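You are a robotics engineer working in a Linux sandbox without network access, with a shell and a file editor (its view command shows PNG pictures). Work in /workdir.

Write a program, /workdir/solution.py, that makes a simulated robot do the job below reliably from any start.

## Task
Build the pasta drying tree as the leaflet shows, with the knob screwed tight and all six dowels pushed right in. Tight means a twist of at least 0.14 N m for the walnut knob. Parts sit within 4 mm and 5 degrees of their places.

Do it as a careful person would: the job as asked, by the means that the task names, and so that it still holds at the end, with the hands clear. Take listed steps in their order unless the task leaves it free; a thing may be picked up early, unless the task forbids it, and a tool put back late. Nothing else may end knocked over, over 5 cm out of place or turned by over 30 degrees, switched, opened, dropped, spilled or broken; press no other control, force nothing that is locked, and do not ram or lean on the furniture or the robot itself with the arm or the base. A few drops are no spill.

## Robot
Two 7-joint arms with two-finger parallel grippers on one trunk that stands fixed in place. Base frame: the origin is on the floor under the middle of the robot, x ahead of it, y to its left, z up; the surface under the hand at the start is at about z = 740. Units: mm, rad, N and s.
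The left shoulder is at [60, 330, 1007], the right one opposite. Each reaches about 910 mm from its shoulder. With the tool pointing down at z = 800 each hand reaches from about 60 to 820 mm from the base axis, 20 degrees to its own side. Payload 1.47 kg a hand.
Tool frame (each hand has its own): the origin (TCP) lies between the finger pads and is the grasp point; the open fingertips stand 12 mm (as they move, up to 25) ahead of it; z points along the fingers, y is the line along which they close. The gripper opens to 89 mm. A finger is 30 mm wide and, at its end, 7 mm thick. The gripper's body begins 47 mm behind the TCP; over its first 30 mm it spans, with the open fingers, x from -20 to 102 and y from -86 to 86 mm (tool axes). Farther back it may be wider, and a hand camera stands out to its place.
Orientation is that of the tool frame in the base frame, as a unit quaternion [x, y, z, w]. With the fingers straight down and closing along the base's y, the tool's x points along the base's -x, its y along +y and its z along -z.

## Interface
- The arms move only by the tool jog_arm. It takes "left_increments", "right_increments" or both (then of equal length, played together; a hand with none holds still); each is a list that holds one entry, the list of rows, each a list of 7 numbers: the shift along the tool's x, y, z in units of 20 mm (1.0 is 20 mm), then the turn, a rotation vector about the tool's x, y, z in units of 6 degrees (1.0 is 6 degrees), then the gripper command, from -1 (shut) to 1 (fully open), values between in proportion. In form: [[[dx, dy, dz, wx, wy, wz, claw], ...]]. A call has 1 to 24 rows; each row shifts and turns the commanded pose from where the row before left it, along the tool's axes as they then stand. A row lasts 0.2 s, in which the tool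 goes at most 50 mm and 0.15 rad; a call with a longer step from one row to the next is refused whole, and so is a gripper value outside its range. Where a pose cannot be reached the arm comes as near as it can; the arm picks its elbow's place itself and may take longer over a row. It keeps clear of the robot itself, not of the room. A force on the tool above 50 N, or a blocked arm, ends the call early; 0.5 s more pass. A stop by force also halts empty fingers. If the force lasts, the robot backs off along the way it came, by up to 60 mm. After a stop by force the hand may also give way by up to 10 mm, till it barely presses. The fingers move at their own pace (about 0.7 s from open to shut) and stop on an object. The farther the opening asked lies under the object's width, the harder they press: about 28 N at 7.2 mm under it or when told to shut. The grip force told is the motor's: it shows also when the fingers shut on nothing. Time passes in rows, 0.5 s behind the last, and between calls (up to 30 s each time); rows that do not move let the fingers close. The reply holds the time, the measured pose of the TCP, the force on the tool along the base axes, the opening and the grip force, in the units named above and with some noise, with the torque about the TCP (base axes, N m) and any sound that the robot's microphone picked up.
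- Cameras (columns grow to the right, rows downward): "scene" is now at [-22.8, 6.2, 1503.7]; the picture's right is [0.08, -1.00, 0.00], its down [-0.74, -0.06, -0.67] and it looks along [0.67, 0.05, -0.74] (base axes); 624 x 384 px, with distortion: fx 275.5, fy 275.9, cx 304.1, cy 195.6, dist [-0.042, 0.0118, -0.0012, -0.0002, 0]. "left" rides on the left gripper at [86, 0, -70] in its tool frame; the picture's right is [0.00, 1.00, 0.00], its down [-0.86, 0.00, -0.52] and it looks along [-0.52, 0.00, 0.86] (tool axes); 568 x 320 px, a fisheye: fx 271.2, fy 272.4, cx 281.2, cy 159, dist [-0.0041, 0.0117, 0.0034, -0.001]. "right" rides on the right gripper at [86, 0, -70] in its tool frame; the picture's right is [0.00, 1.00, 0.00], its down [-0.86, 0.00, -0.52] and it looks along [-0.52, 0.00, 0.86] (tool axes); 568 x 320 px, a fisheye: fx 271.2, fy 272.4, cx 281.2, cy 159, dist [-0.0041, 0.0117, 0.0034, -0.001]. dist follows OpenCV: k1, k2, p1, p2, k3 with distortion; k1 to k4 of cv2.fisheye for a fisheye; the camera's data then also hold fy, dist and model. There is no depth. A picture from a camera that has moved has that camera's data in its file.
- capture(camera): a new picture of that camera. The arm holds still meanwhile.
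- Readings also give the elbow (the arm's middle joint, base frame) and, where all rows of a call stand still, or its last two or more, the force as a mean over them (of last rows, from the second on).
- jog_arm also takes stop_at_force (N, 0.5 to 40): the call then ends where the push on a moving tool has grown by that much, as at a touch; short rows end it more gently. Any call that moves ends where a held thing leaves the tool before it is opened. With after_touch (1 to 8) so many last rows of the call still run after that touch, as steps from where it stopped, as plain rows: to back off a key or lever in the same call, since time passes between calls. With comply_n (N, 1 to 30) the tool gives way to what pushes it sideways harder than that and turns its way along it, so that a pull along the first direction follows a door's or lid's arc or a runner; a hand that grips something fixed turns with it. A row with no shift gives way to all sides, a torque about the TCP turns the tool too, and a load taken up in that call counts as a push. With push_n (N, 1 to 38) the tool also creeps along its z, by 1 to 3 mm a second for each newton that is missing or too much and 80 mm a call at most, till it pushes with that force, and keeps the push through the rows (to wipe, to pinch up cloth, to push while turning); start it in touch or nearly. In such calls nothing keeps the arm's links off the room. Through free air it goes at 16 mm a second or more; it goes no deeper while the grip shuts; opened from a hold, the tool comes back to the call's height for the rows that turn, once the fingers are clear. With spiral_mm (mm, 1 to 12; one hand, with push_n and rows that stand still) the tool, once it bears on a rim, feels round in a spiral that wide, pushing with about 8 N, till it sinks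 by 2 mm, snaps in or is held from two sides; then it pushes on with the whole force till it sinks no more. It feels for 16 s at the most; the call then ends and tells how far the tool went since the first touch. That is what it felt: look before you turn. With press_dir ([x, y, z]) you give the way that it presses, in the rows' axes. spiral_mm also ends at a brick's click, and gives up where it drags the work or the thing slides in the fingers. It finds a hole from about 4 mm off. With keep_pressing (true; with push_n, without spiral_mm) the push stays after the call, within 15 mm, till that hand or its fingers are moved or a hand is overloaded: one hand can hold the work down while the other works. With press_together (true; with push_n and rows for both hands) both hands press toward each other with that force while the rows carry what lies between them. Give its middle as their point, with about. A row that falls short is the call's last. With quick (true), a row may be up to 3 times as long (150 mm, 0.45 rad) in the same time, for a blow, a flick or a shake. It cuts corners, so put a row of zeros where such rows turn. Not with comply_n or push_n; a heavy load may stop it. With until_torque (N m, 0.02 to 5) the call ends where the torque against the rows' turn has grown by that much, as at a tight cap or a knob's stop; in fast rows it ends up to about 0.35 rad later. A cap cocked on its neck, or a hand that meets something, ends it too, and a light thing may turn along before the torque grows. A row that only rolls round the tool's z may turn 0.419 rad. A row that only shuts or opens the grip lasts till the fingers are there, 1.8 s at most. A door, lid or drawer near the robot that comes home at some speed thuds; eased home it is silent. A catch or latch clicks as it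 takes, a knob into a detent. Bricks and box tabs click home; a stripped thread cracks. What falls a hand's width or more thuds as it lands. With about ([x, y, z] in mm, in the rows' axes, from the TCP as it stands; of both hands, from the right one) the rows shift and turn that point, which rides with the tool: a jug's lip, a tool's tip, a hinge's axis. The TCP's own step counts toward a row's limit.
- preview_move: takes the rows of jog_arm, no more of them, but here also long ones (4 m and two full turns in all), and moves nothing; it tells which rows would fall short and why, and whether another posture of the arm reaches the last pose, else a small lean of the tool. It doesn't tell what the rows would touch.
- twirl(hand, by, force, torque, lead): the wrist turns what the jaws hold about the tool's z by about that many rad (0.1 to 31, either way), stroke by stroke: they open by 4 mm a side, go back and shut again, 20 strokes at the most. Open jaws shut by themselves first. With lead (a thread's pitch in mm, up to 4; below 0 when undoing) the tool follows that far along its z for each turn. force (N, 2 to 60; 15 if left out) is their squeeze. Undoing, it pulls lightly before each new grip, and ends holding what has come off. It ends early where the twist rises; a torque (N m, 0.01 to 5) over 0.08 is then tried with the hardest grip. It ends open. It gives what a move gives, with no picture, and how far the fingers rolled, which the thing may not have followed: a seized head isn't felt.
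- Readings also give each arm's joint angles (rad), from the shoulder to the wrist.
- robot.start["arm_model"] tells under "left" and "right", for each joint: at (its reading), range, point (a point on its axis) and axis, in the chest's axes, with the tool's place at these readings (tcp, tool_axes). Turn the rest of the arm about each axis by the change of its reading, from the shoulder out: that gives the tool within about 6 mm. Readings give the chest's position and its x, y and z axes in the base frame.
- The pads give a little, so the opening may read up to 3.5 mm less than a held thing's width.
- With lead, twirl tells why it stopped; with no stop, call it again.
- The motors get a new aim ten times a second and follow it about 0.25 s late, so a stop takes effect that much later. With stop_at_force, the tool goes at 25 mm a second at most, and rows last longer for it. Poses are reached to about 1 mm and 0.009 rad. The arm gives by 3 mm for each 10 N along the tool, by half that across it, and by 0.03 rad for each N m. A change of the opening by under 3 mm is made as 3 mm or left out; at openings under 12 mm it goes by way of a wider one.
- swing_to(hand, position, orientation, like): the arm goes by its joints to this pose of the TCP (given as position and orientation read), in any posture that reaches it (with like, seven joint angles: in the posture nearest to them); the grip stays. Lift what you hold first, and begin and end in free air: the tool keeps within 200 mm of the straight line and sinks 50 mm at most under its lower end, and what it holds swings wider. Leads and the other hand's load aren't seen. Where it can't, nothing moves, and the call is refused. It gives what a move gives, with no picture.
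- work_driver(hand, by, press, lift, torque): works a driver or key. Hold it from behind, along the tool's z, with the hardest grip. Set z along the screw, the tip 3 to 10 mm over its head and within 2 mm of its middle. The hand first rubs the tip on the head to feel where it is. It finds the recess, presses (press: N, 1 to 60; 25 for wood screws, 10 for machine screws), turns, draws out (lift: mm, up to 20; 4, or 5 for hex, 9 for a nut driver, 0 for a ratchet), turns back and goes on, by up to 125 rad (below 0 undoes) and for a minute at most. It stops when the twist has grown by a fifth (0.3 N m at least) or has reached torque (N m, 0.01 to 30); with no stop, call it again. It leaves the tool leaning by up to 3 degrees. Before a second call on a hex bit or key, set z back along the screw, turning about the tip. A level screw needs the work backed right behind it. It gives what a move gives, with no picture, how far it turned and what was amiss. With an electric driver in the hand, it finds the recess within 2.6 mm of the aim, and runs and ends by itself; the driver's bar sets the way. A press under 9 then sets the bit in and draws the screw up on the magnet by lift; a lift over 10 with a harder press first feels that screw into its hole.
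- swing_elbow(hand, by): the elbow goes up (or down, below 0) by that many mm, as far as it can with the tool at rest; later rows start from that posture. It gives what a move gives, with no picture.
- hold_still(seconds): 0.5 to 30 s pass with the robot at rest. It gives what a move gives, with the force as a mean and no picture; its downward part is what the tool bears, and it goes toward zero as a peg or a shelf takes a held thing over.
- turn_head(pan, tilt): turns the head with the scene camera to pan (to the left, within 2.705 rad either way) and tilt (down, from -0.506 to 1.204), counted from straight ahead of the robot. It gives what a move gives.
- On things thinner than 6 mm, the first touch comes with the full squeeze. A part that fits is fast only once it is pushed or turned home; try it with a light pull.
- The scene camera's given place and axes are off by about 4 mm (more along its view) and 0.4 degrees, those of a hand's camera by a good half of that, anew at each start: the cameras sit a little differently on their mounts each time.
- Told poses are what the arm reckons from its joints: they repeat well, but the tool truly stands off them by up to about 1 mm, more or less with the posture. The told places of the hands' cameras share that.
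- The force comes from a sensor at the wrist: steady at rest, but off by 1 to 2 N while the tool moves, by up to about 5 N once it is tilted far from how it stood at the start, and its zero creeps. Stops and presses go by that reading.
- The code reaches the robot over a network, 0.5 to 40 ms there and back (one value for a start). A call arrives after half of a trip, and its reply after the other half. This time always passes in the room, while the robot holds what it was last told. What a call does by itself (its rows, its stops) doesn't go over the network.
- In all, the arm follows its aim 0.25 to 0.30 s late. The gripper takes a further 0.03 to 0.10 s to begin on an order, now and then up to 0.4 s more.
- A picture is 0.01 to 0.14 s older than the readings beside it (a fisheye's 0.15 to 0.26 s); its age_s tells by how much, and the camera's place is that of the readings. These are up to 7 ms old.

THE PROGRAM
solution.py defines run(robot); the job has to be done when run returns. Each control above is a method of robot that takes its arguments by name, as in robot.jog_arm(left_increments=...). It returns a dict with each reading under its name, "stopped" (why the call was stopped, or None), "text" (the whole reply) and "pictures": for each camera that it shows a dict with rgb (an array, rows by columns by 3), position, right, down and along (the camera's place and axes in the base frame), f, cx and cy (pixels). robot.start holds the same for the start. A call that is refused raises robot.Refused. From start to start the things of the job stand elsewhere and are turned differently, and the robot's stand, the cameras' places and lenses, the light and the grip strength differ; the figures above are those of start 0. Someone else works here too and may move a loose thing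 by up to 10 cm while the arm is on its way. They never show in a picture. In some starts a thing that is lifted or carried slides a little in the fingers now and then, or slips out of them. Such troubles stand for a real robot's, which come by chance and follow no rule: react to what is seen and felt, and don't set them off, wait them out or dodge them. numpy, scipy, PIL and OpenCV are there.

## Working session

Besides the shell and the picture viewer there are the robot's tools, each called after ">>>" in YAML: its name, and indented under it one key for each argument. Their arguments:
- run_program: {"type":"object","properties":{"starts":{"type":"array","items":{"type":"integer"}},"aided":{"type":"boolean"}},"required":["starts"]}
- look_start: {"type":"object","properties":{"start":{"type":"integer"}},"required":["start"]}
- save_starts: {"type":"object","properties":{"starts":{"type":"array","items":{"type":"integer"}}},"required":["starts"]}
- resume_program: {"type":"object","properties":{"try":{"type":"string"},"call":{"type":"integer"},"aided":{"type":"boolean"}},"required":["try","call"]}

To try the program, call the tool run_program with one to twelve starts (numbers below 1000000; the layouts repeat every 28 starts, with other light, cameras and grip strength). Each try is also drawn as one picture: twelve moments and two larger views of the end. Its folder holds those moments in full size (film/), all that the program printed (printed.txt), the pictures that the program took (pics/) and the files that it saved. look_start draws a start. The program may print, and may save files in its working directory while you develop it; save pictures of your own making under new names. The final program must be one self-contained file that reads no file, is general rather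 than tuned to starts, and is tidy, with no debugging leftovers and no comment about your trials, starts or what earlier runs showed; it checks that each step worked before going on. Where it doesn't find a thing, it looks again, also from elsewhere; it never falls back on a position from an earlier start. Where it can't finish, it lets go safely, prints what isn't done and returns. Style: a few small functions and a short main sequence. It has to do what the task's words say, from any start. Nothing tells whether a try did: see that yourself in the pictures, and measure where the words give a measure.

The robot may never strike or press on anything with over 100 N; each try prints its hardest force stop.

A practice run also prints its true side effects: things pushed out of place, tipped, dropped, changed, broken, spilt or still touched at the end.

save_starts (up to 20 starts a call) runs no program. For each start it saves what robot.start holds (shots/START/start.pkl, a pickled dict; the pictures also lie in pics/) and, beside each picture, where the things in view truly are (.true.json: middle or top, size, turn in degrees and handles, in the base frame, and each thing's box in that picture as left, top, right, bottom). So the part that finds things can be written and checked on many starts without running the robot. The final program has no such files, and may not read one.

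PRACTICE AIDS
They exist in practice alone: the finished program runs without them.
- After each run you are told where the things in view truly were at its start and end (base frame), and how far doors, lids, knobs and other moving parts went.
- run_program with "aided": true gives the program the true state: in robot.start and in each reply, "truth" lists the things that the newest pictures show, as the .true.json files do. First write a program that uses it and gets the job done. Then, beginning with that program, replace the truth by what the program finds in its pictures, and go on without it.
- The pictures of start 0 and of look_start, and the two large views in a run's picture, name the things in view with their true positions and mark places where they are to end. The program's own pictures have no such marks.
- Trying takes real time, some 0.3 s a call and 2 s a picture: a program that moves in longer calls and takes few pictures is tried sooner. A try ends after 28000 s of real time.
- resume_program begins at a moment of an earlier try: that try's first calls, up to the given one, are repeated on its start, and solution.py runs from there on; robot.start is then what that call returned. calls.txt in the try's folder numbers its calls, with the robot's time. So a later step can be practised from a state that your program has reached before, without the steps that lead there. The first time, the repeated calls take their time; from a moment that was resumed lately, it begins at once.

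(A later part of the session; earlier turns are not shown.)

View /workdir/dev/a.png

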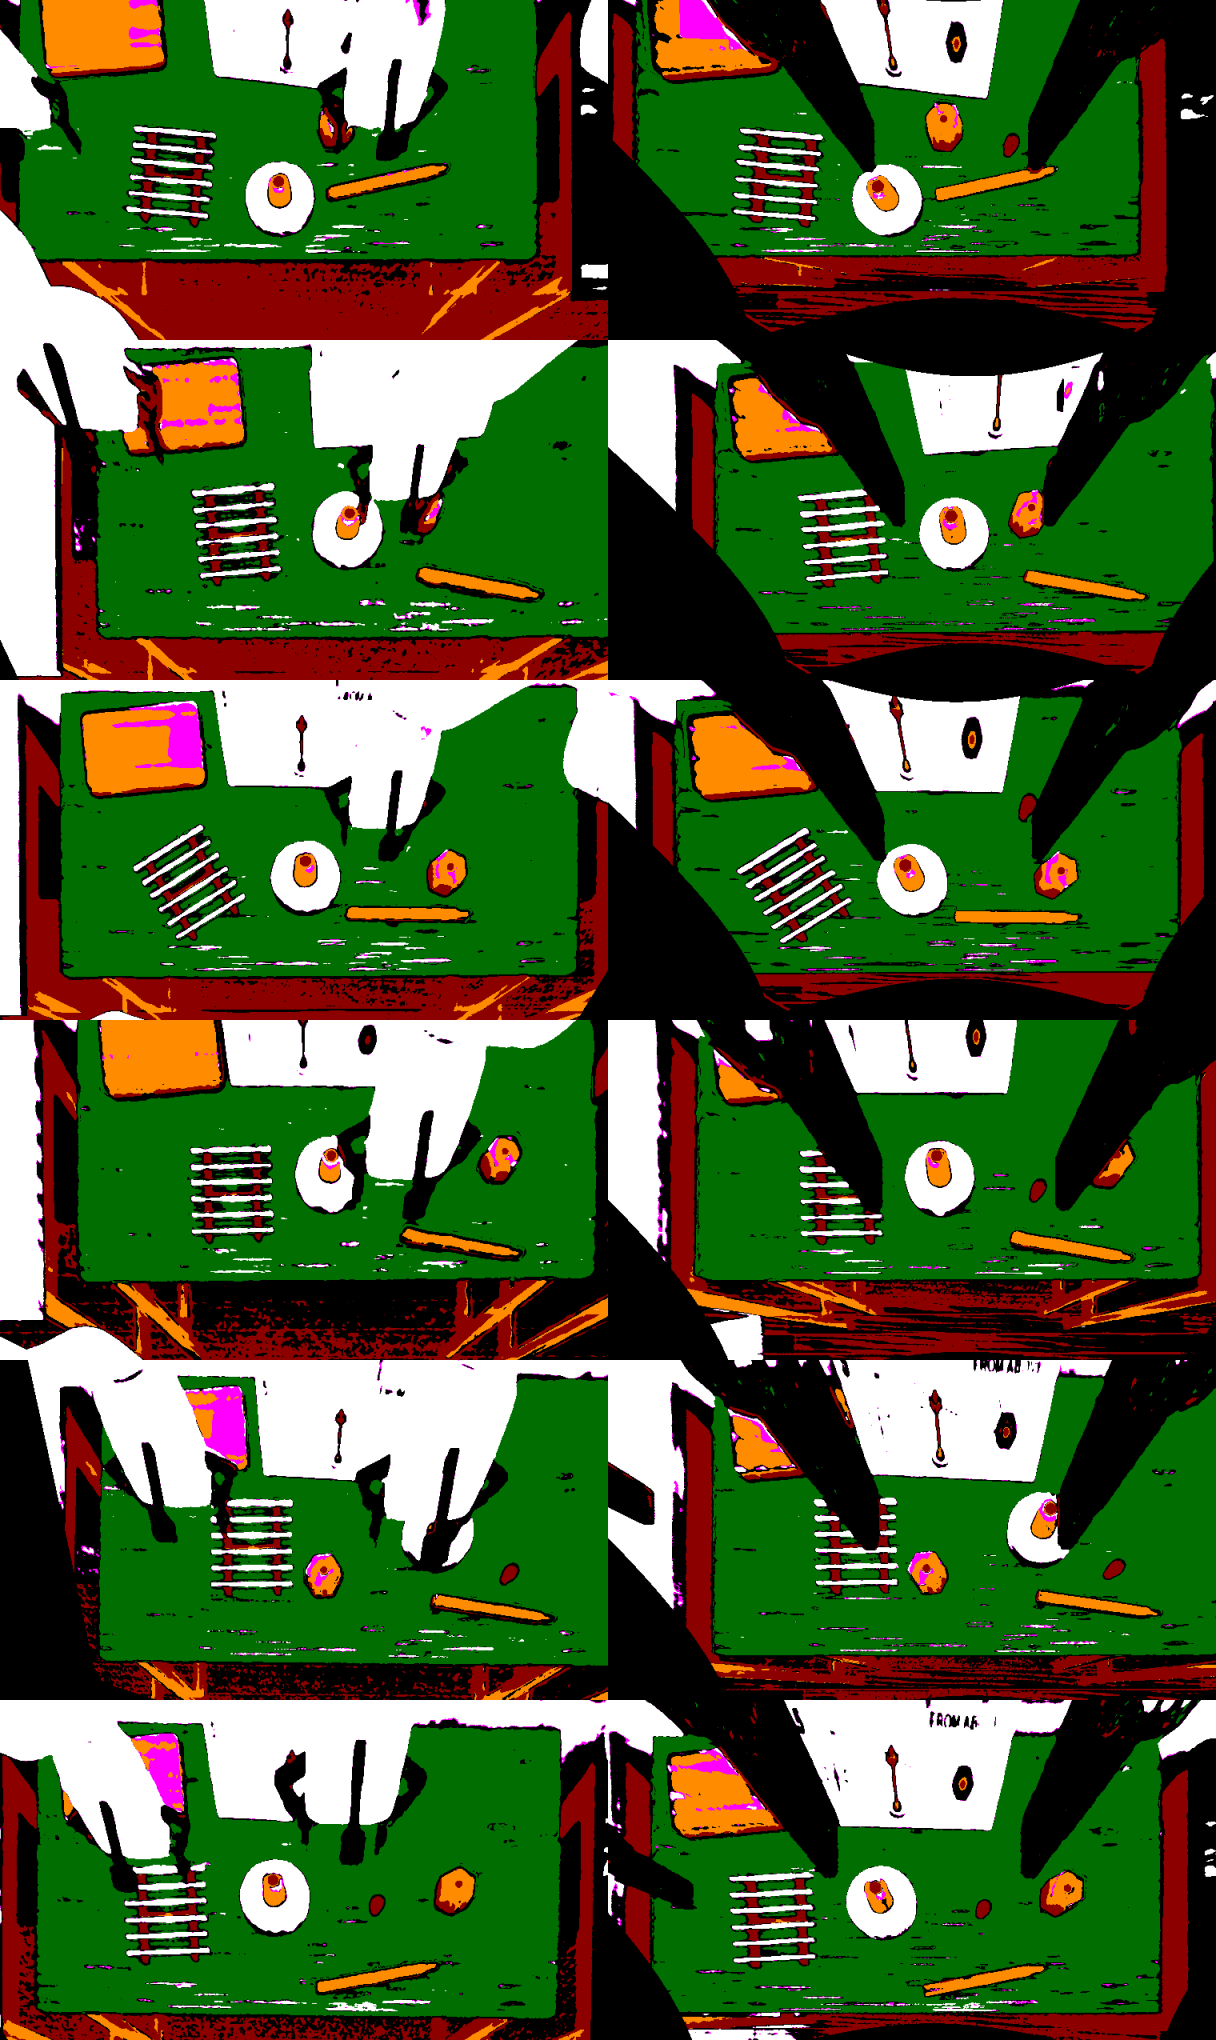

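```bash
cd /workdir && ls -la . src dev runs && cat src/10_base.py && cat src/20_vision.py
```

```text
.:
total 40
drwxr-xr-x  8 agent agent 4096 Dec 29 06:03 .
drwxr-xr-x 22 root  root  4096 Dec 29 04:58 ..
drwxr-xr-x  2 agent agent 4096 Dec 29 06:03 dev
drwxr-xr-x  2 agent agent 4096 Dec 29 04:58 pics
drwxr-xr-x  9 agent agent 4096 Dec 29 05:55 runs
drwxr-xr-x 30 agent agent 4096 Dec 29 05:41 shots
-rw-r--r--  1 agent agent 7008 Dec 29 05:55 solution.py
drwxr-xr-x  2 agent agent 4096 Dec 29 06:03 src
drwxr-xr-x  3 agent agent 4096 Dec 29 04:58 start0

dev:
total 35608
drwxr-xr-x 2 agent agent    4096 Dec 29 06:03 .
drwxr-xr-x 8 agent agent    4096 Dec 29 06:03 ..
-rw-r--r-- 1 agent agent  526158 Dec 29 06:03 a.png
-rw-r--r-- 1 agent agent 3064395 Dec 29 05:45 b.png
-rw-r--r-- 1 agent agent     617 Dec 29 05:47 c1.py
-rw-r--r-- 1 agent agent    1321 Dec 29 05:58 c2.py
-rw-r--r-- 1 agent agent     939 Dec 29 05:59 c3.py
-rw-r--r-- 1 agent agent    2021 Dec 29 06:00 c4.py
-rw-r--r-- 1 agent agent    1795 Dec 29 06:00 c5.py
-rw-r--r-- 1 agent agent     509 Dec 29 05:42 e1.py
-rw-r--r-- 1 agent agent    1336 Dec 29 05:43 e2.py
-rw-r--r-- 1 agent agent    2204 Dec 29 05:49 e3.py
-rw-r--r-- 1 agent agent    1888 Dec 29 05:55 e4.py
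-rw-r--r-- 1 agent agent 1423510 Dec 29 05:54 f_left0.png
-rw-r--r-- 1 agent agent 1518008 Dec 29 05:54 f_left1.png
-rw-r--r-- 1 agent agent 1255688 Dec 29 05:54 f_left2.png
-rw-r--r-- 1 agent agent 1455547 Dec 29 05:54 f_left3.png
-rw-r--r-- 1 agent agent 1415123 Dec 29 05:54 f_left4.png
-rw-r--r-- 1 agent agent 1562371 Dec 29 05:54 f_left5.png
-rw-r--r-- 1 agent agent 1406996 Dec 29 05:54 f_left6.png
-rw-r--r-- 1 agent agent 1689592 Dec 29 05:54 f_right0.png
-rw-r--r-- 1 agent agent 1792983 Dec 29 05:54 f_right1.png
-rw-r--r-- 1 agent agent 1548724 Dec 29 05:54 f_right2.png
-rw-r--r-- 1 agent agent 1721896 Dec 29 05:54 f_right3.png
-rw-r--r-- 1 agent agent 1691117 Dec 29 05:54 f_right4.png
-rw-r--r-- 1 agent agent 1772252 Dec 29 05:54 f_right5.png
-rw-r--r-- 1 agent agent 1628083 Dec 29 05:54 f_right6.png
-rw-r--r-- 1 agent agent 1640964 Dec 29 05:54 f_right7.png
-rw-r--r-- 1 agent agent    1658 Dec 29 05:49 kin0.py
-rw-r--r-- 1 agent agent     707 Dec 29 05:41 lay.py
-rw-r--r-- 1 agent agent    3462 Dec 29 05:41 lib0.py
-rw-r--r-- 1 agent agent    2409 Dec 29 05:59 mounts.pkl
-rw-r--r-- 1 agent agent 4590015 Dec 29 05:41 scenes0.png
-rw-r--r-- 1 agent agent 4645133 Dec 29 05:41 scenes1.png
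-rw-r--r-- 1 agent agent     677 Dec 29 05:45 sheet.py
-rw-r--r-- 1 agent agent     717 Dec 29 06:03 t1.py
-rw-r--r-- 1 agent agent    3083 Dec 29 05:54 vis0.py

runs:
total 36
drwxr-xr-x 9 agent agent 4096 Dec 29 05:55 .
drwxr-xr-x 8 agent agent 4096 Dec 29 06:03 ..
drwxr-xr-x 4 agent agent 4096 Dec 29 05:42 003_start0
drwxr-xr-x 4 agent agent 4096 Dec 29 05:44 004_start0
drwxr-xr-x 4 agent agent 4096 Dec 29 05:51 005_start0
drwxr-xr-x 4 agent agent 4096 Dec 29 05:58 006_start0
drwxr-xr-x 4 agent agent 4096 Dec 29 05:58 006_start12
drwxr-xr-x 4 agent agent 4096 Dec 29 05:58 006_start25
drwxr-xr-x 4 agent agent 4096 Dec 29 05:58 006_start4

src:
total 24
drwxr-xr-x 2 agent agent  4096 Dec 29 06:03 .
drwxr-xr-x 8 agent agent  4096 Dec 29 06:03 ..
-rw-r--r-- 1 agent agent  3932 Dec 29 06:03 10_base.py
-rw-r--r-- 1 agent agent 12097 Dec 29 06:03 20_vision.py
"""Builds the pasta drying tree: post into foot, hub, knob, then six dowels.

Poses are 4 x 4 matrices in the base frame; lengths are in mm, angles in degrees unless they are
joint angles. A part's own z is its axis, and its own x is the normal of one of its flats.
"""
from itertools import product

import cv2
import numpy as np
from scipy.spatial.transform import Rotation

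X, Y, Z = np.eye(3)
TABLE = 740.0
FOOT_RADIUS, SOCKET_TOP, SOCKET_DEPTH = 85.0, 64.0, 40.0
POST_SHOULDER, POST_TENON, POST_LENGTH = 270.0, 304.0, 316.0
HUB_FLAT, HUB_HEIGHT, KNOB_HEIGHT = 40.0, 36.0, 36.0
HOLE_HEIGHT, HOLE_SLOPE, HOLE_DEPTH = 21.0, 10.0, 24.0
DOWEL_LENGTH, DOWEL_RADIUS, REST_HEIGHT = 200.0, 5.0, 17.0
OPEN = 89.0


class Trouble(Exception):
    """A step did not work out."""


# ---------------------------------------------------------------- geometry

def unit(v):
    return np.asarray(v, float) / np.linalg.norm(v)


def pose(at=(0, 0, 0), turn=(0, 0, 0)):
    """A pose from a place and a rotation vector in degrees."""
    T = np.eye(4)
    T[:3, :3], T[:3, 3] = Rotation.from_rotvec(turn, degrees=True).as_matrix(), at
    return T


def frame(at, z, x):
    """The pose at a place with this z axis and its x axis as near to x as may be."""
    z = unit(z)
    y = unit(np.cross(z, x))
    T = pose(at)
    T[:3, :3] = np.column_stack([np.cross(y, z), y, z])
    return T


def inv(T):
    return np.linalg.inv(T)


def carry(T, points):
    return np.asarray(points, float) @ T[:3, :3].T + T[:3, 3]


def moved(T, by):
    """The pose shifted along the base axes."""
    return pose(by) @ T


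def turn_of(T):
    return Rotation.from_matrix(T[:3, :3]).as_rotvec(degrees=True)


def heading(v):
    return np.degrees(np.arctan2(v[1], v[0]))


def level(angle):
    return np.array([np.cos(np.radians(angle)), np.sin(np.radians(angle)), 0])


def wrap(angle, period=360):
    return (angle + period / 2) % period - period / 2


def apart(a, b):
    """Distance over the table between two places."""
    return np.hypot(a[0] - b[0], a[1] - b[1])


def leaning(at, towards, tilt):
    """Tool pose with the fingers tilted from straight down to a heading, the camera on top."""
    return pose(at, towards * Z) @ pose(turn=180 * X) @ pose(turn=tilt * Y)


# ---------------------------------------------------------------- shapes of the parts

def ring(sides, radius, z=0.0):
    """Corners of a regular polygon whose flats lie at this radius."""
    a = (np.arange(sides) + 0.5) * 2 * np.pi / sides
    return np.column_stack([np.cos(a), np.sin(a), 0 * a]) * radius / np.cos(np.pi / sides) + z * Z


def solid(sides, *profile):
    return np.vstack([ring(sides, radius, z) for radius, z in profile])


def hole_mouth(face):
    """Pose of a dowel hole in the hub's frame; its z points out along the dowel."""
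    return pose(turn=60 * face * Z) @ pose((HUB_FLAT, 0, HOLE_HEIGHT), (90 - HOLE_SLOPE) * Y)


# Each part: convex solids, the colour channel that sets it off, and rims of dark holes.
SHAPES = {
    "foot": ([solid(64, (85, 0), (85, 20), (82.5, 23))], "blue", [ring(6, 13.1, SOCKET_TOP)]),
    "post": ([solid(6, (11, 0), (13, 2), (13, POST_SHOULDER)),
              solid(6, (9, POST_SHOULDER), (9, POST_TENON - 2), (7, POST_TENON))], "warm", []),
    "hub": ([solid(6, (HUB_FLAT, 0), (HUB_FLAT, HUB_HEIGHT))], "warm",
            [ring(6, 9.1, HUB_HEIGHT)]
            + [carry(hole_mouth(k) @ pose(turn=HOLE_SLOPE * Y), ring(16, 5.0)) for k in range(6)]),
    "knob": ([solid(32, (13, 0), (13, 5)),
              solid(32, (11, 10), (15.5, 15), (17, 21), (16.5, 27), (13, 33), (6, 36))], "warm", []),
    "dowel": ([solid(24, (3.5, 0), (5, 1.5), (5, DOWEL_LENGTH - 1.5), (3.5, DOWEL_LENGTH))],
              "blue", []),
}


def fingertip(width):
    """How far the fingertips stand ahead of the TCP at an opening."""
    return np.interp(width, (0, 15, 30, 45, 60, 75, OPEN), (23.3, 23.5, 23, 21.5, 19, 15.3, 10.3))


# ---------------------------------------------------------------- seeing

HAND_CAMERA = frame((86, 0, -70), (-0.517, 0, 0.856), Y)
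CHANNELS = {"light": (0.33, 0.34, 0.33), "blue": (0, 0.2, 0.8), "warm": (2.2, -2, -0.2)}


class View:
    """A picture together with the pose of the camera that took it."""

    def __init__(self, picture, camera=None):
        self.lens = picture
        self.rgb = cv2.GaussianBlur(picture["rgb"].astype(np.float32), (0, 0), 0.6)
        self.camera = camera if camera is not None else frame(
            picture["position"], picture["along"], picture["right"])
        self.clear = np.zeros(self.rgb.shape[:2], np.uint8)
        self.clear[3:-3, 3:-3] = 1

    def project(self, points):
        x, y, z = np.moveaxis(carry(inv(self.camera), points), -1, 0)
        k = self.lens["dist"]
        if self.lens["model"] == "fisheye":
            r = np.hypot(x, y) + 1e-9
            a = np.minimum(np.arctan2(r, z), 1.6)
            scale = a * np.polyval([k[3], k[2], k[1], k[0], 1], a * a) / r
            u, v = x * scale, y * scale
        else:
            x, y = x / np.maximum(z, 1), y / np.maximum(z, 1)
            r2 = np.minimum(x * x + y * y, 3)
            scale = np.polyval([k[4], k[1], k[0], 1], r2)
            u = x * scale + 2 * k[2] * x * y + k[3] * (r2 + 2 * x * x)
            v = y * scale + 2 * k[3] * x * y + k[2] * (r2 + 2 * y * y)
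        return np.stack([u * self.lens["f"] + self.lens["cx"],
                         v * self.lens["fy"] + self.lens["cy"]], -1)

    def hide(self, corners):
        """Marks the pixels behind a convex body as hidden."""
        hull = cv2.convexHull(self.project(corners).round().astype(np.int32))
        cv2.fillConvexPoly(self.clear, hull, 0)
        cv2.polylines(self.clear, [hull], True, 0, 5)

    def edges(self, points, along, bright, channel, reach):
        """Looks across model edges for a step in colour, up to reach pixels off.

        Gives where each was found, its normal, and which are in view and which were found."""
        at = self.project(points)
        t = self.project(points + 0.1 * along) - at
        t /= np.linalg.norm(t, axis=1, keepdims=True) + 1e-12
        n = t[:, ::-1] * (1, -1)
        n *= np.sign(((self.project(points + 0.1 * bright) - at) * n).sum(1, keepdims=True))
        s = np.arange(-reach - 1, reach + 1.01, 0.25)
        line = at[:, None] + s[:, None] * n[:, None]
        colours = sum(sample(self.rgb, line + k * t[:, None]) for k in (-1, 0, 1)) / 3
        steps, s = colours[:, 6:] - colours[:, :-6], s[3:-3]
        if channel == "any":
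            rise = np.linalg.norm(steps, axis=2)
        else:
            rise = steps @ np.array(CHANNELS[channel])
        i = np.clip((rise * (1 - 0.5 * (s / reach) ** 2)).argmax(1), 2, len(s) - 3)
        a, b, c = (rise[np.arange(len(i)), i + k] for k in (-2, 0, 2))
        off = s[i] + 0.25 * np.clip((a - c) / np.minimum(a - 2 * b + c, -1e-6), -2, 2)
        found = at + off[:, None] * n
        in_view = sample(self.clear, at[None], cv2.INTER_NEAREST)[0] > 0
        in_view &= sample(self.clear, found[None], cv2.INTER_NEAREST)[0] > 0
        return found, n, in_view, in_view & (b > 6) & (np.abs(off) < reach - 0.3)


def sample(image, pixels, how=cv2.INTER_CUBIC):
    pixels = np.clip(pixels, -100, 2000).astype(np.float32)
    return cv2.remap(image, pixels[..., 0], pixels[..., 1], how)


def along_edges(corners, inside, spacing):
    """Points spread round a closed outline, with its direction and the way to its inside."""
    sides = np.roll(corners, -1, 0) - corners
    lengths = np.linalg.norm(sides, axis=1)
    ends = np.cumsum(lengths)
    s = np.arange(spacing / 2, ends[-1], spacing)
    i = np.searchsorted(ends, s)
    points = corners[i] + sides[i] * (1 - (ends[i] - s) / lengths[i])[:, None]
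    return points, sides[i] / lengths[i, None], (inside - points) / 10


def outline(name, eye):
    """The edges of a part as seen from an eye given in the part's frame."""
    solids, channel, rims = SHAPES[name]
    centre = np.vstack(solids).mean(0)
    spacing = np.clip(np.linalg.norm(centre - eye) / 90, 1.5, 4)
    axis = np.clip(eye[2], solids[0][:, 2].min(), solids[-1][:, 2].max()) * Z
    sight = inv(frame(eye, axis - eye, (0.31, 0.42, 0.85)))

    def flat(points):
        p = carry(sight, points)
        return (1000 * p[:, :2] / np.maximum(p[:, 2:], 1e-3)).astype(np.float32)

    hulls = [cv2.convexHull(flat(s), returnPoints=False)[:, 0] for s in solids]
    for corners, hull in zip(solids, hulls):
        edge = along_edges(corners[hull], corners.mean(0), spacing)
        free = np.ones(len(edge[0]), bool)
        for other, cover in zip(solids, hulls):
            if other is not corners:
                cover = flat(other[cover])
                free &= [cv2.pointPolygonTest(cover, (float(u), float(v)), True) < -2
                         for u, v in flat(edge[0])]
        if free.any():
            yield [part[free] for part in edge], channel
    for rim in rims:
        facing = unit(np.cross(rim[1] - rim[0], rim[2] - rim[1])) @ unit(eye - rim[0])
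        if facing > 0.3:
            points, along, inward = along_edges(rim, rim.mean(0), spacing * 0.6)
            yield (points, along, -inward), "light"


def fit(edges_from, T, views, leeway, reaches=(12, 8, 5, 3, 2, 2)):
    """Moves a model from the pose T until its edges lie on those in the views.

    leeway is how far it may shift and turn along its own axes. Gives the pose and the share of
    its visible edges that were met."""
    x, leeway = np.zeros(6), np.array(leeway, float)
    for reach in reaches:
        now = T @ pose(x[:3], x[3:])
        seen, visible = [], 0
        for view in views:
            for (points, along, bright), channel in edges_from(carry(inv(now), view.camera[:3, 3])):
                found, normal, in_view, good = view.edges(
                    carry(now, points), along @ now[:3, :3].T, bright @ now[:3, :3].T, channel, reach)
                seen.append((view, points[good], found[good], normal[good]))
                visible += in_view.sum()
        if visible < 12:
            return T, 0.0

        def misses(x):
            placed = T @ pose(x[:3], x[3:])
            return np.concatenate([((view.project(carry(placed, points)) - found) * normal).sum(1)
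                                   for view, points, found, normal in seen])

        miss = misses(x)
        slope = np.column_stack([(misses(x + d) - miss) / 0.01 for d in 0.01 * np.eye(6)])
        step = np.zeros(6)
        for spread in reach * np.array([1, 0.5, 0.3, 0.2, 0.2, 0.2]):
            weight = 1 / (1 + ((miss + slope @ step) / spread) ** 2) ** 2 / (1 + spread ** 2)
            step = -np.linalg.solve(slope.T * weight @ slope + np.diag(leeway ** -2),
                                    slope.T * weight @ miss + x / leeway ** 2)
        x = x + step
    return T @ pose(x[:3], x[3:]), (np.abs(misses(x)) < 1).sum() / visible


def fit_part(name, T, views, leeway, **more):
    return fit(lambda eye: outline(name, eye), T, views, leeway, **more)


def finger_edges(width):
    """The outline of the open finger pads as the hand's own camera sees it."""
    tip, y = fingertip(width), width / 2
    lines = [((15.5, y + 2.7, tip), (15.5, y + 5.2, tip), Z, 6),
             ((15.5, y + 7, tip - 1.5), (15.5, y + 7, tip - 13), Y, 8),
             ((12, y - 1.04, tip - 0.5), (-12, y - 0.76, tip - 0.5), -Y, 12),
             ((-15, y, tip - 4), (-15, y, tip - 30), -Y, 12)]
    rows = [np.array([p, unit(np.subtract(b, a)), out]) * (1, side, 1)
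            for side in (1, -1) for a, b, out, n in lines for p in np.linspace(a, b, n)]
    return [(np.swapaxes(rows, 0, 1), "light")]


class Plan:
    """A view redrawn as a map of one level over the table, sorted into kinds of surface."""

    CELL = 2.0
    XS, YS = np.arange(250, 1100, CELL), np.arange(-760, 760, CELL)

    def __init__(self, view, height):
        x, y = np.meshgrid(self.XS, self.YS, indexing="ij")
        pixels = view.project(np.stack([x, y, 0 * x + TABLE + height], -1))
        self.seen = sample(view.clear, pixels, cv2.INTER_NEAREST) > 0
        rgb = np.log(np.maximum(sample(view.rgb, pixels, cv2.INTER_LINEAR), 4))
        self.seen &= rgb.max(2) > np.log(12)
        tint = rgb[..., ::2] - rgb[..., 1:2]
        middle = tint[self.seen & (np.abs(x - 650) < 200) & (np.abs(y) < 520)]
        if len(middle) < 500:
            raise Trouble("the table is not in view")
        greenest = middle[middle.sum(1) < np.percentile(middle.sum(1), 60)]
        red, blue = np.moveaxis(tint - np.median(greenest[greenest[:, 0] < np.median(greenest[:, 0])], 0), 2, 0)
        paint = (self.seen & (np.abs(red) < 0.1) & (np.abs(blue) < 0.12)).astype(np.float32)
        spread = lambda a: cv2.blur(a, (91, 91))
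        shade = (spread(paint * rgb[..., 1]) + 0.01 * np.median(rgb[paint > 0, 1])) / (spread(paint) + 0.01)
        light = rgb[..., 1] - shade
        self.red, self.blue, self.light = red, blue, light
        self.kinds = {
            "table": (paint > 0) | ((red < 0.28) & (blue < -0.03) & (np.abs(light - 0.1) < 0.25)),
            "beech": (red - blue > 0.55) & (red > 0.25) & (light > -0.45),
            "walnut": (red > 0.3) & (light < -0.25),
            "white": (light + blue > 0.15) & (red > 0.06) & (blue > -0.12),
            "birch": (light + blue > 0.13) & (red > 0.12),
        }

    def share(self, kind, patch):
        """For each cell, the share of a patch round it that shows this kind of surface."""
        patch = patch.astype(np.float32) / patch.sum()
        total = lambda a: cv2.filter2D(a.astype(np.float32), -1, patch, borderType=cv2.BORDER_CONSTANT)
        return total(self.kinds[kind] & self.seen) / np.maximum(total(self.seen), 0.7)

    def matches(self, patches, size, angles=(0,), count=3):
        """The best places and headings for a pattern, as (score, place, heading)."""
        g = np.arange(-size, size + 1, self.CELL)
        x, y = np.meshgrid(g, g, indexing="ij")
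        best, turned = np.zeros(self.seen.shape), np.zeros(self.seen.shape)
        for angle in angles:
            c, s, _ = level(angle)
            score = np.prod([self.share(kind, patch)
                             for kind, patch in patches(c * x + s * y, c * y - s * x)], 0)
            turned[score > best] = angle
            best = np.maximum(best, score)
        for _ in range(count):
            i, j = np.unravel_index(best.argmax(), best.shape)
            yield best[i, j], np.array([self.XS[i], self.YS[j], 0]), turned[i, j]
            x, y = np.meshgrid(self.XS - self.XS[i], self.YS - self.YS[j], indexing="ij")
            c, s, _ = level(turned[i, j])
            best[(np.abs(c * x + s * y) < size) & (np.abs(c * y - s * x) < (size if len(angles) == 1 else 14))] = 0


def band(a, low, high):
    return (a >= low) & (a <= high)


# For each thing: the height of its map, the pattern's size, its headings and its patches.
PATTERNS = {
    "foot": (24, 110, (0,), lambda u, v: [("white", band(np.hypot(u, v), 58, 78)),
                                          ("beech", band(np.hypot(u, v), 0, 50)),
                                          ("table", band(np.hypot(u, v), 98, 108))]),
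    "hub": (22, 76, (0,), lambda u, v: [("beech", band(np.hypot(u, v), 16, 38)),
                                        ("table", band(np.hypot(u, v), 58, 72))]),
    "knob": (20, 40, (0,), lambda u, v: [("walnut", np.hypot(u, v) < 13),
                                         ("table", band(np.hypot(u, v), 27, 38))]),
    "post": (15, 160, range(0, 180, 4), lambda u, v: [
        ("beech", (np.abs(u) < 150) & (np.abs(v) < 10)),
        ("table", (np.abs(u) < 150) & band(np.abs(v), 22, 34))]),
    "dowel": (15, 104, range(0, 180, 2), lambda u, v: [
        ("birch", (np.abs(u) < 100) & (np.abs(v) < 3)),
        ("table", (np.abs(u) < 100) & band(np.abs(v), 11, 17))]),
    "leaflet": (0, 200, range(-30, 31, 3), lambda u, v: [
        ("white", band(u, 2, 40) & (np.abs(v) < 195)), ("table", band(u, -30, -2) & (np.abs(v) < 195))]),
}
```

```bash
cd /workdir && cat dev/lib0.py dev/kin0.py && cat dev/sheet.py && ls shots/0 shots/0/pics && cat shots/0/pics/*scene*.true.json
```

```text
import numpy as np, cv2, pickle
from scipy.spatial.transform import Rotation as Rot

def unit(v):
    v=np.asarray(v,float); return v/np.linalg.norm(v)
def frame(z,y):
    z=unit(z); y=np.asarray(y,float); y=unit(y-z*(y@z)); return np.column_stack([np.cross(y,z),y,z])
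def rays(pic,uv):
    uv=np.asarray(uv,float).reshape(-1,1,2)
    K=np.array([[pic['f'],0,pic['cx']],[0,pic['fy'],pic['cy']],[0,0,1]])
    if pic['model']=='fisheye': n=cv2.fisheye.undistortPoints(uv,K,np.array(pic['dist'],float))
    else: n=cv2.undistortPoints(uv,K,np.array(pic['dist'],float))
    n=n.reshape(-1,2)
    return n[:,:1]*pic['right']+n[:,1:]*pic['down']+pic['along']
def hit(pic,uv,z):
    d=rays(pic,uv); return pic['position']+d*((z-pic['position'][2])/d[:,2:])
def project(pic,P):
    P=np.asarray(P,float); d=P-pic['position']
    x,y,z=d@pic['right'],d@pic['down'],d@pic['along']
    k=pic['dist']
    if pic['model']=='fisheye':
        r=np.hypot(x,y)+1e-9; t=np.arctan2(r,z); t2=t*t
        s=t*(1+t2*(k[0]+t2*(k[1]+t2*(k[2]+t2*k[3]))))/r; a,b=x*s,y*s
    else:
        x,y=x/z,y/z; r2=x*x+y*y; s=1+r2*(k[0]+r2*(k[1]+r2*k[4]))
        a=x*s+2*k[2]*x*y+k[3]*(r2+2*x*x); b=y*s+k[2]*(r2+2*y*y)+2*k[3]*x*y
    return np.stack([a*pic['f']+pic['cx'],b*pic['fy']+pic['cy']],-1)
class Arm:
    def __init__(s,robot,side,st):
        s.robot,s.side,s.st=robot,side,st; s.claw=1.0
    @property
    def p(s): return np.array(s.st['r'][s.side+'_position'])
    @property
    def R(s): return Rot.from_quat(s.st['r'][s.side+'_orientation']).as_matrix()
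    def jog(s,rows,**kw):
        r=s.robot.jog_arm(**{s.side+'_increments':[[[float(v) for v in r] for r in rows]]},**kw); s.st['r']=r; return r
    def rows(s,p,R,step=40,turn=0.13):
        p0,R0=s.p,s.R
        w=Rot.from_matrix(R0.T@R).as_rotvec()
        n=int(max(1,np.ceil(np.linalg.norm(p-p0)/step),np.ceil(np.linalg.norm(w)/turn)))
        out=[]
        for i in range(n):
            Ri=R0@Rot.from_rotvec(w*i/n).as_matrix()
            out.append([*(Ri.T@(p-p0)/n/20),*(w/n/np.radians(6)),s.claw])
        return out
    def go(s,p,R=None,step=40,turn=0.13,**kw):
        p=np.array(p,float); R=s.R if R is None else R
        rows=s.rows(p,R,step,turn)
        for i in range(0,len(rows),24):
            r=s.jog(rows[i:i+24],**kw)
            if r['stopped']: print('stopped',r['stopped']);break
        print(s.side,'go',p.round(1),'err',(s.p-p).round(1),np.degrees(Rot.from_matrix(s.R.T@R).as_rotvec()).round(2),'q',r[s.side+'_joint angles'])
        return r
    def swing(s,p,R,like=None):
        kw={} if like is None else {'like':list(map(float,like))}
        r=s.robot.swing_to(hand=s.side,position=list(map(float,p)),orientation=Rot.from_matrix(R).as_quat().tolist(),**kw); s.st['r']=r
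        print(s.side,'swing',np.round(p,1),'err',(s.p-p).round(1),'q',r[s.side+'_joint angles'])
        return r
    def grip(s,w):
        s.claw=float(np.clip(2*w/89-1,-1,1)); r=s.jog([[0]*6+[s.claw]])
        print(s.side,'grip',w,r[s.side+'_gripper_width'],r[s.side+'_gripper_force']); return r
    def cap(s):
        r=s.robot.capture(camera=s.side); return r['pictures'][s.side]
CAM=np.array([86,0,-70.]); CAMR=np.column_stack([[0,1,0],[-0.856,0,-0.517],[-0.517,0,0.856]])
def campose(eye,target,right):
    a=unit(np.subtract(target,eye)); r=np.asarray(right,float); r=unit(r-a*(a@r))
    R=np.column_stack([r,np.cross(a,r),a])@CAMR.T
    R=Rot.from_matrix(R).as_matrix()
    return np.asarray(eye)-R@CAM,R
class Chain:
    def __init__(s,start,side):
        m=start['arm_model'][side]; o=np.array(start['chest position'])
        s.at=np.array(m['at']); s.pt=np.array(m['point'])+o; s.ax=np.array(m['axis']); s.ax/=np.linalg.norm(s.ax,axis=1)[:,None]
        s.tcp=np.array(m['tcp'])+o; s.R0=Rot.from_matrix(np.array(m['tool_axes']).T).as_matrix()
        s.lo,s.hi=np.array(m['range']).T
    def fk(s,q):
        q=np.atleast_2d(q); n=len(q)
        R=np.tile(np.eye(3),(n,1,1)); t=np.zeros((n,3)); P=np.empty((n,7,3)); A=np.empty((n,7,3))
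        for i in range(7):
            A[:,i]=R@s.ax[i]; P[:,i]=R@s.pt[i]+t
            R=Rot.from_rotvec(A[:,i]*(q[:,i]-s.at[i])[:,None]).as_matrix()@R
            t=P[:,i]-R@s.pt[i]
        return R@s.tcp+t,R@s.R0,P,A
    def ik(s,p,R,q,it=60):
        q=np.array(np.atleast_2d(q),float)
        rest=np.array([0,0,0,1.5,0,0.6,0]); w=np.array([.3,.3,1,.3,.3,.1,.1])
        for k in range(it):
            t,Q,P,A=s.fk(q)
            e=np.hstack([(p-t)/300,Rot.from_matrix(R@Q.transpose(0,2,1)).as_rotvec()])
            J=np.concatenate([np.cross(A,t[:,None]-P)/300,A],2).transpose(0,2,1)
            Ji=J.transpose(0,2,1)@np.linalg.inv(J@J.transpose(0,2,1)+np.eye(6)*(1e-2 if k<it-10 else 1e-3))
            z=(rest-q)*w*0.3*(k<it-10)
            d=(Ji@(e-(J@z[...,None])[...,0])[...,None])[...,0]+z
            d/=np.maximum(1,np.abs(d).max(1)/0.4)[:,None]
            q=np.clip(q+d,s.lo+.1,s.hi-.1)
        return q,np.linalg.norm(e,axis=1)*300
def aim(az,tilt):
    az,tilt=np.radians(az),np.radians(tilt)
    return frame([np.sin(tilt)*np.cos(az),np.sin(tilt)*np.sin(az),-np.cos(tilt)],[np.sin(az),-np.cos(az),0])
import sys,glob
from PIL import Image, ImageDraw
def sheet(files,out,cols=2,scale=1.5,rot=False):
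    ims=[Image.open(f).convert('RGB') for f in files]
    w=int(max(i.width for i in ims)*scale);h=int(max(i.height for i in ims)*scale)
    W=Image.new('RGB',(w*cols,h*((len(ims)+cols-1)//cols)))
    for i,(f,im) in enumerate(zip(files,ims)):
        if rot: im=im.rotate(180)
        im=im.resize((int(im.width*scale),int(im.height*scale)),Image.LANCZOS)
        ImageDraw.Draw(im).text((5,5),f[-40:],fill=(255,255,0))
        W.paste(im,(w*(i%cols),h*(i//cols)))
    W.save(out)
if __name__=='__main__':
    sheet(sys.argv[4:],sys.argv[1],int(sys.argv[2]),float(sys.argv[3]))
shots/0:
pics
start.pkl

shots/0/pics:
000_left.json
000_left.png
000_left.true.json
000_right.json
000_right.png
000_right.true.json
000_scene.json
000_scene.png
000_scene.true.json
{"time_s": 0.0, "things": [{"name": "marble foot", "centre": [598.0, 57.0, 772.0], "size": [170.0, 170.0, 64.0], "yaw": -100.0, "tilt": 0, "foot_top_z": [740.0, 804.0], "box": [279, 187, 327, 227]}, {"name": "beech post", "centre": [647.0, -217.0, 753.0], "size": [26.0, 30.0, 316.0], "yaw": 102.0, "tilt": 90, "foot_top_z": [740.0, 766.0], "box": [337, 193, 421, 208]}, {"name": "six-sided hub", "centre": [780.0, -83.0, 758.0], "size": [80.0, 92.0, 36.0], "yaw": 51.0, "tilt": 0, "foot_top_z": [740.0, 776.0], "box": [331, 161, 354, 182]}, {"name": "birch dowel", "centre": [562.0, 335.0, 757.0], "size": [10.0, 10.0, 200.0], "yaw": -5.0, "tilt": 90, "foot_top_z": [751.0, 763.0], "box": [196, 203, 251, 214]}, {"name": "birch dowel", "centre": [602.0, 332.0, 757.0], "size": [10.0, 10.0, 200.0], "yaw": -5.0, "tilt": 90, "foot_top_z": [751.0, 763.0], "box": [200, 196, 255, 204]}, {"name": "birch dowel", "centre": [642.0, 328.0, 757.0], "size": [10.0, 10.0, 200.0], "yaw": -5.0, "tilt": 90, "foot_top_z": [751.0, 763.0], "box": [205, 187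, 257, 196]}, {"name": "birch dowel", "centre": [683.0, 325.0, 757.0], "size": [10.0, 10.0, 200.0], "yaw": 175.0, "tilt": 90, "foot_top_z": [751.0, 763.0], "box": [210, 179, 261, 188]}, {"name": "birch dowel", "centre": [721.0, 321.0, 757.0], "size": [10.0, 10.0, 200.0], "yaw": -5.0, "tilt": 90, "foot_top_z": [751.0, 763.0], "box": [213, 173, 263, 181]}, {"name": "birch dowel", "centre": [761.0, 318.0, 757.0], "size": [10.0, 10.0, 200.0], "yaw": -5.0, "tilt": 90, "foot_top_z": [751.0, 763.0], "box": [217, 166, 266, 174]}, {"name": "walnut knob", "centre": [734.0, -250.0, 758.0], "size": [34.0, 34.0, 36.0], "yaw": -46.0, "tilt": 0, "foot_top_z": [740.0, 776.0]}, {"name": "dowel rest", "centre": [662.0, 326.0, 748.0], "size": [138.0, 236.0, 17.0], "yaw": -95.0, "tilt": 0, "foot_top_z": [740.0, 757.0], "box": [204, 166, 260, 218]}]}
```

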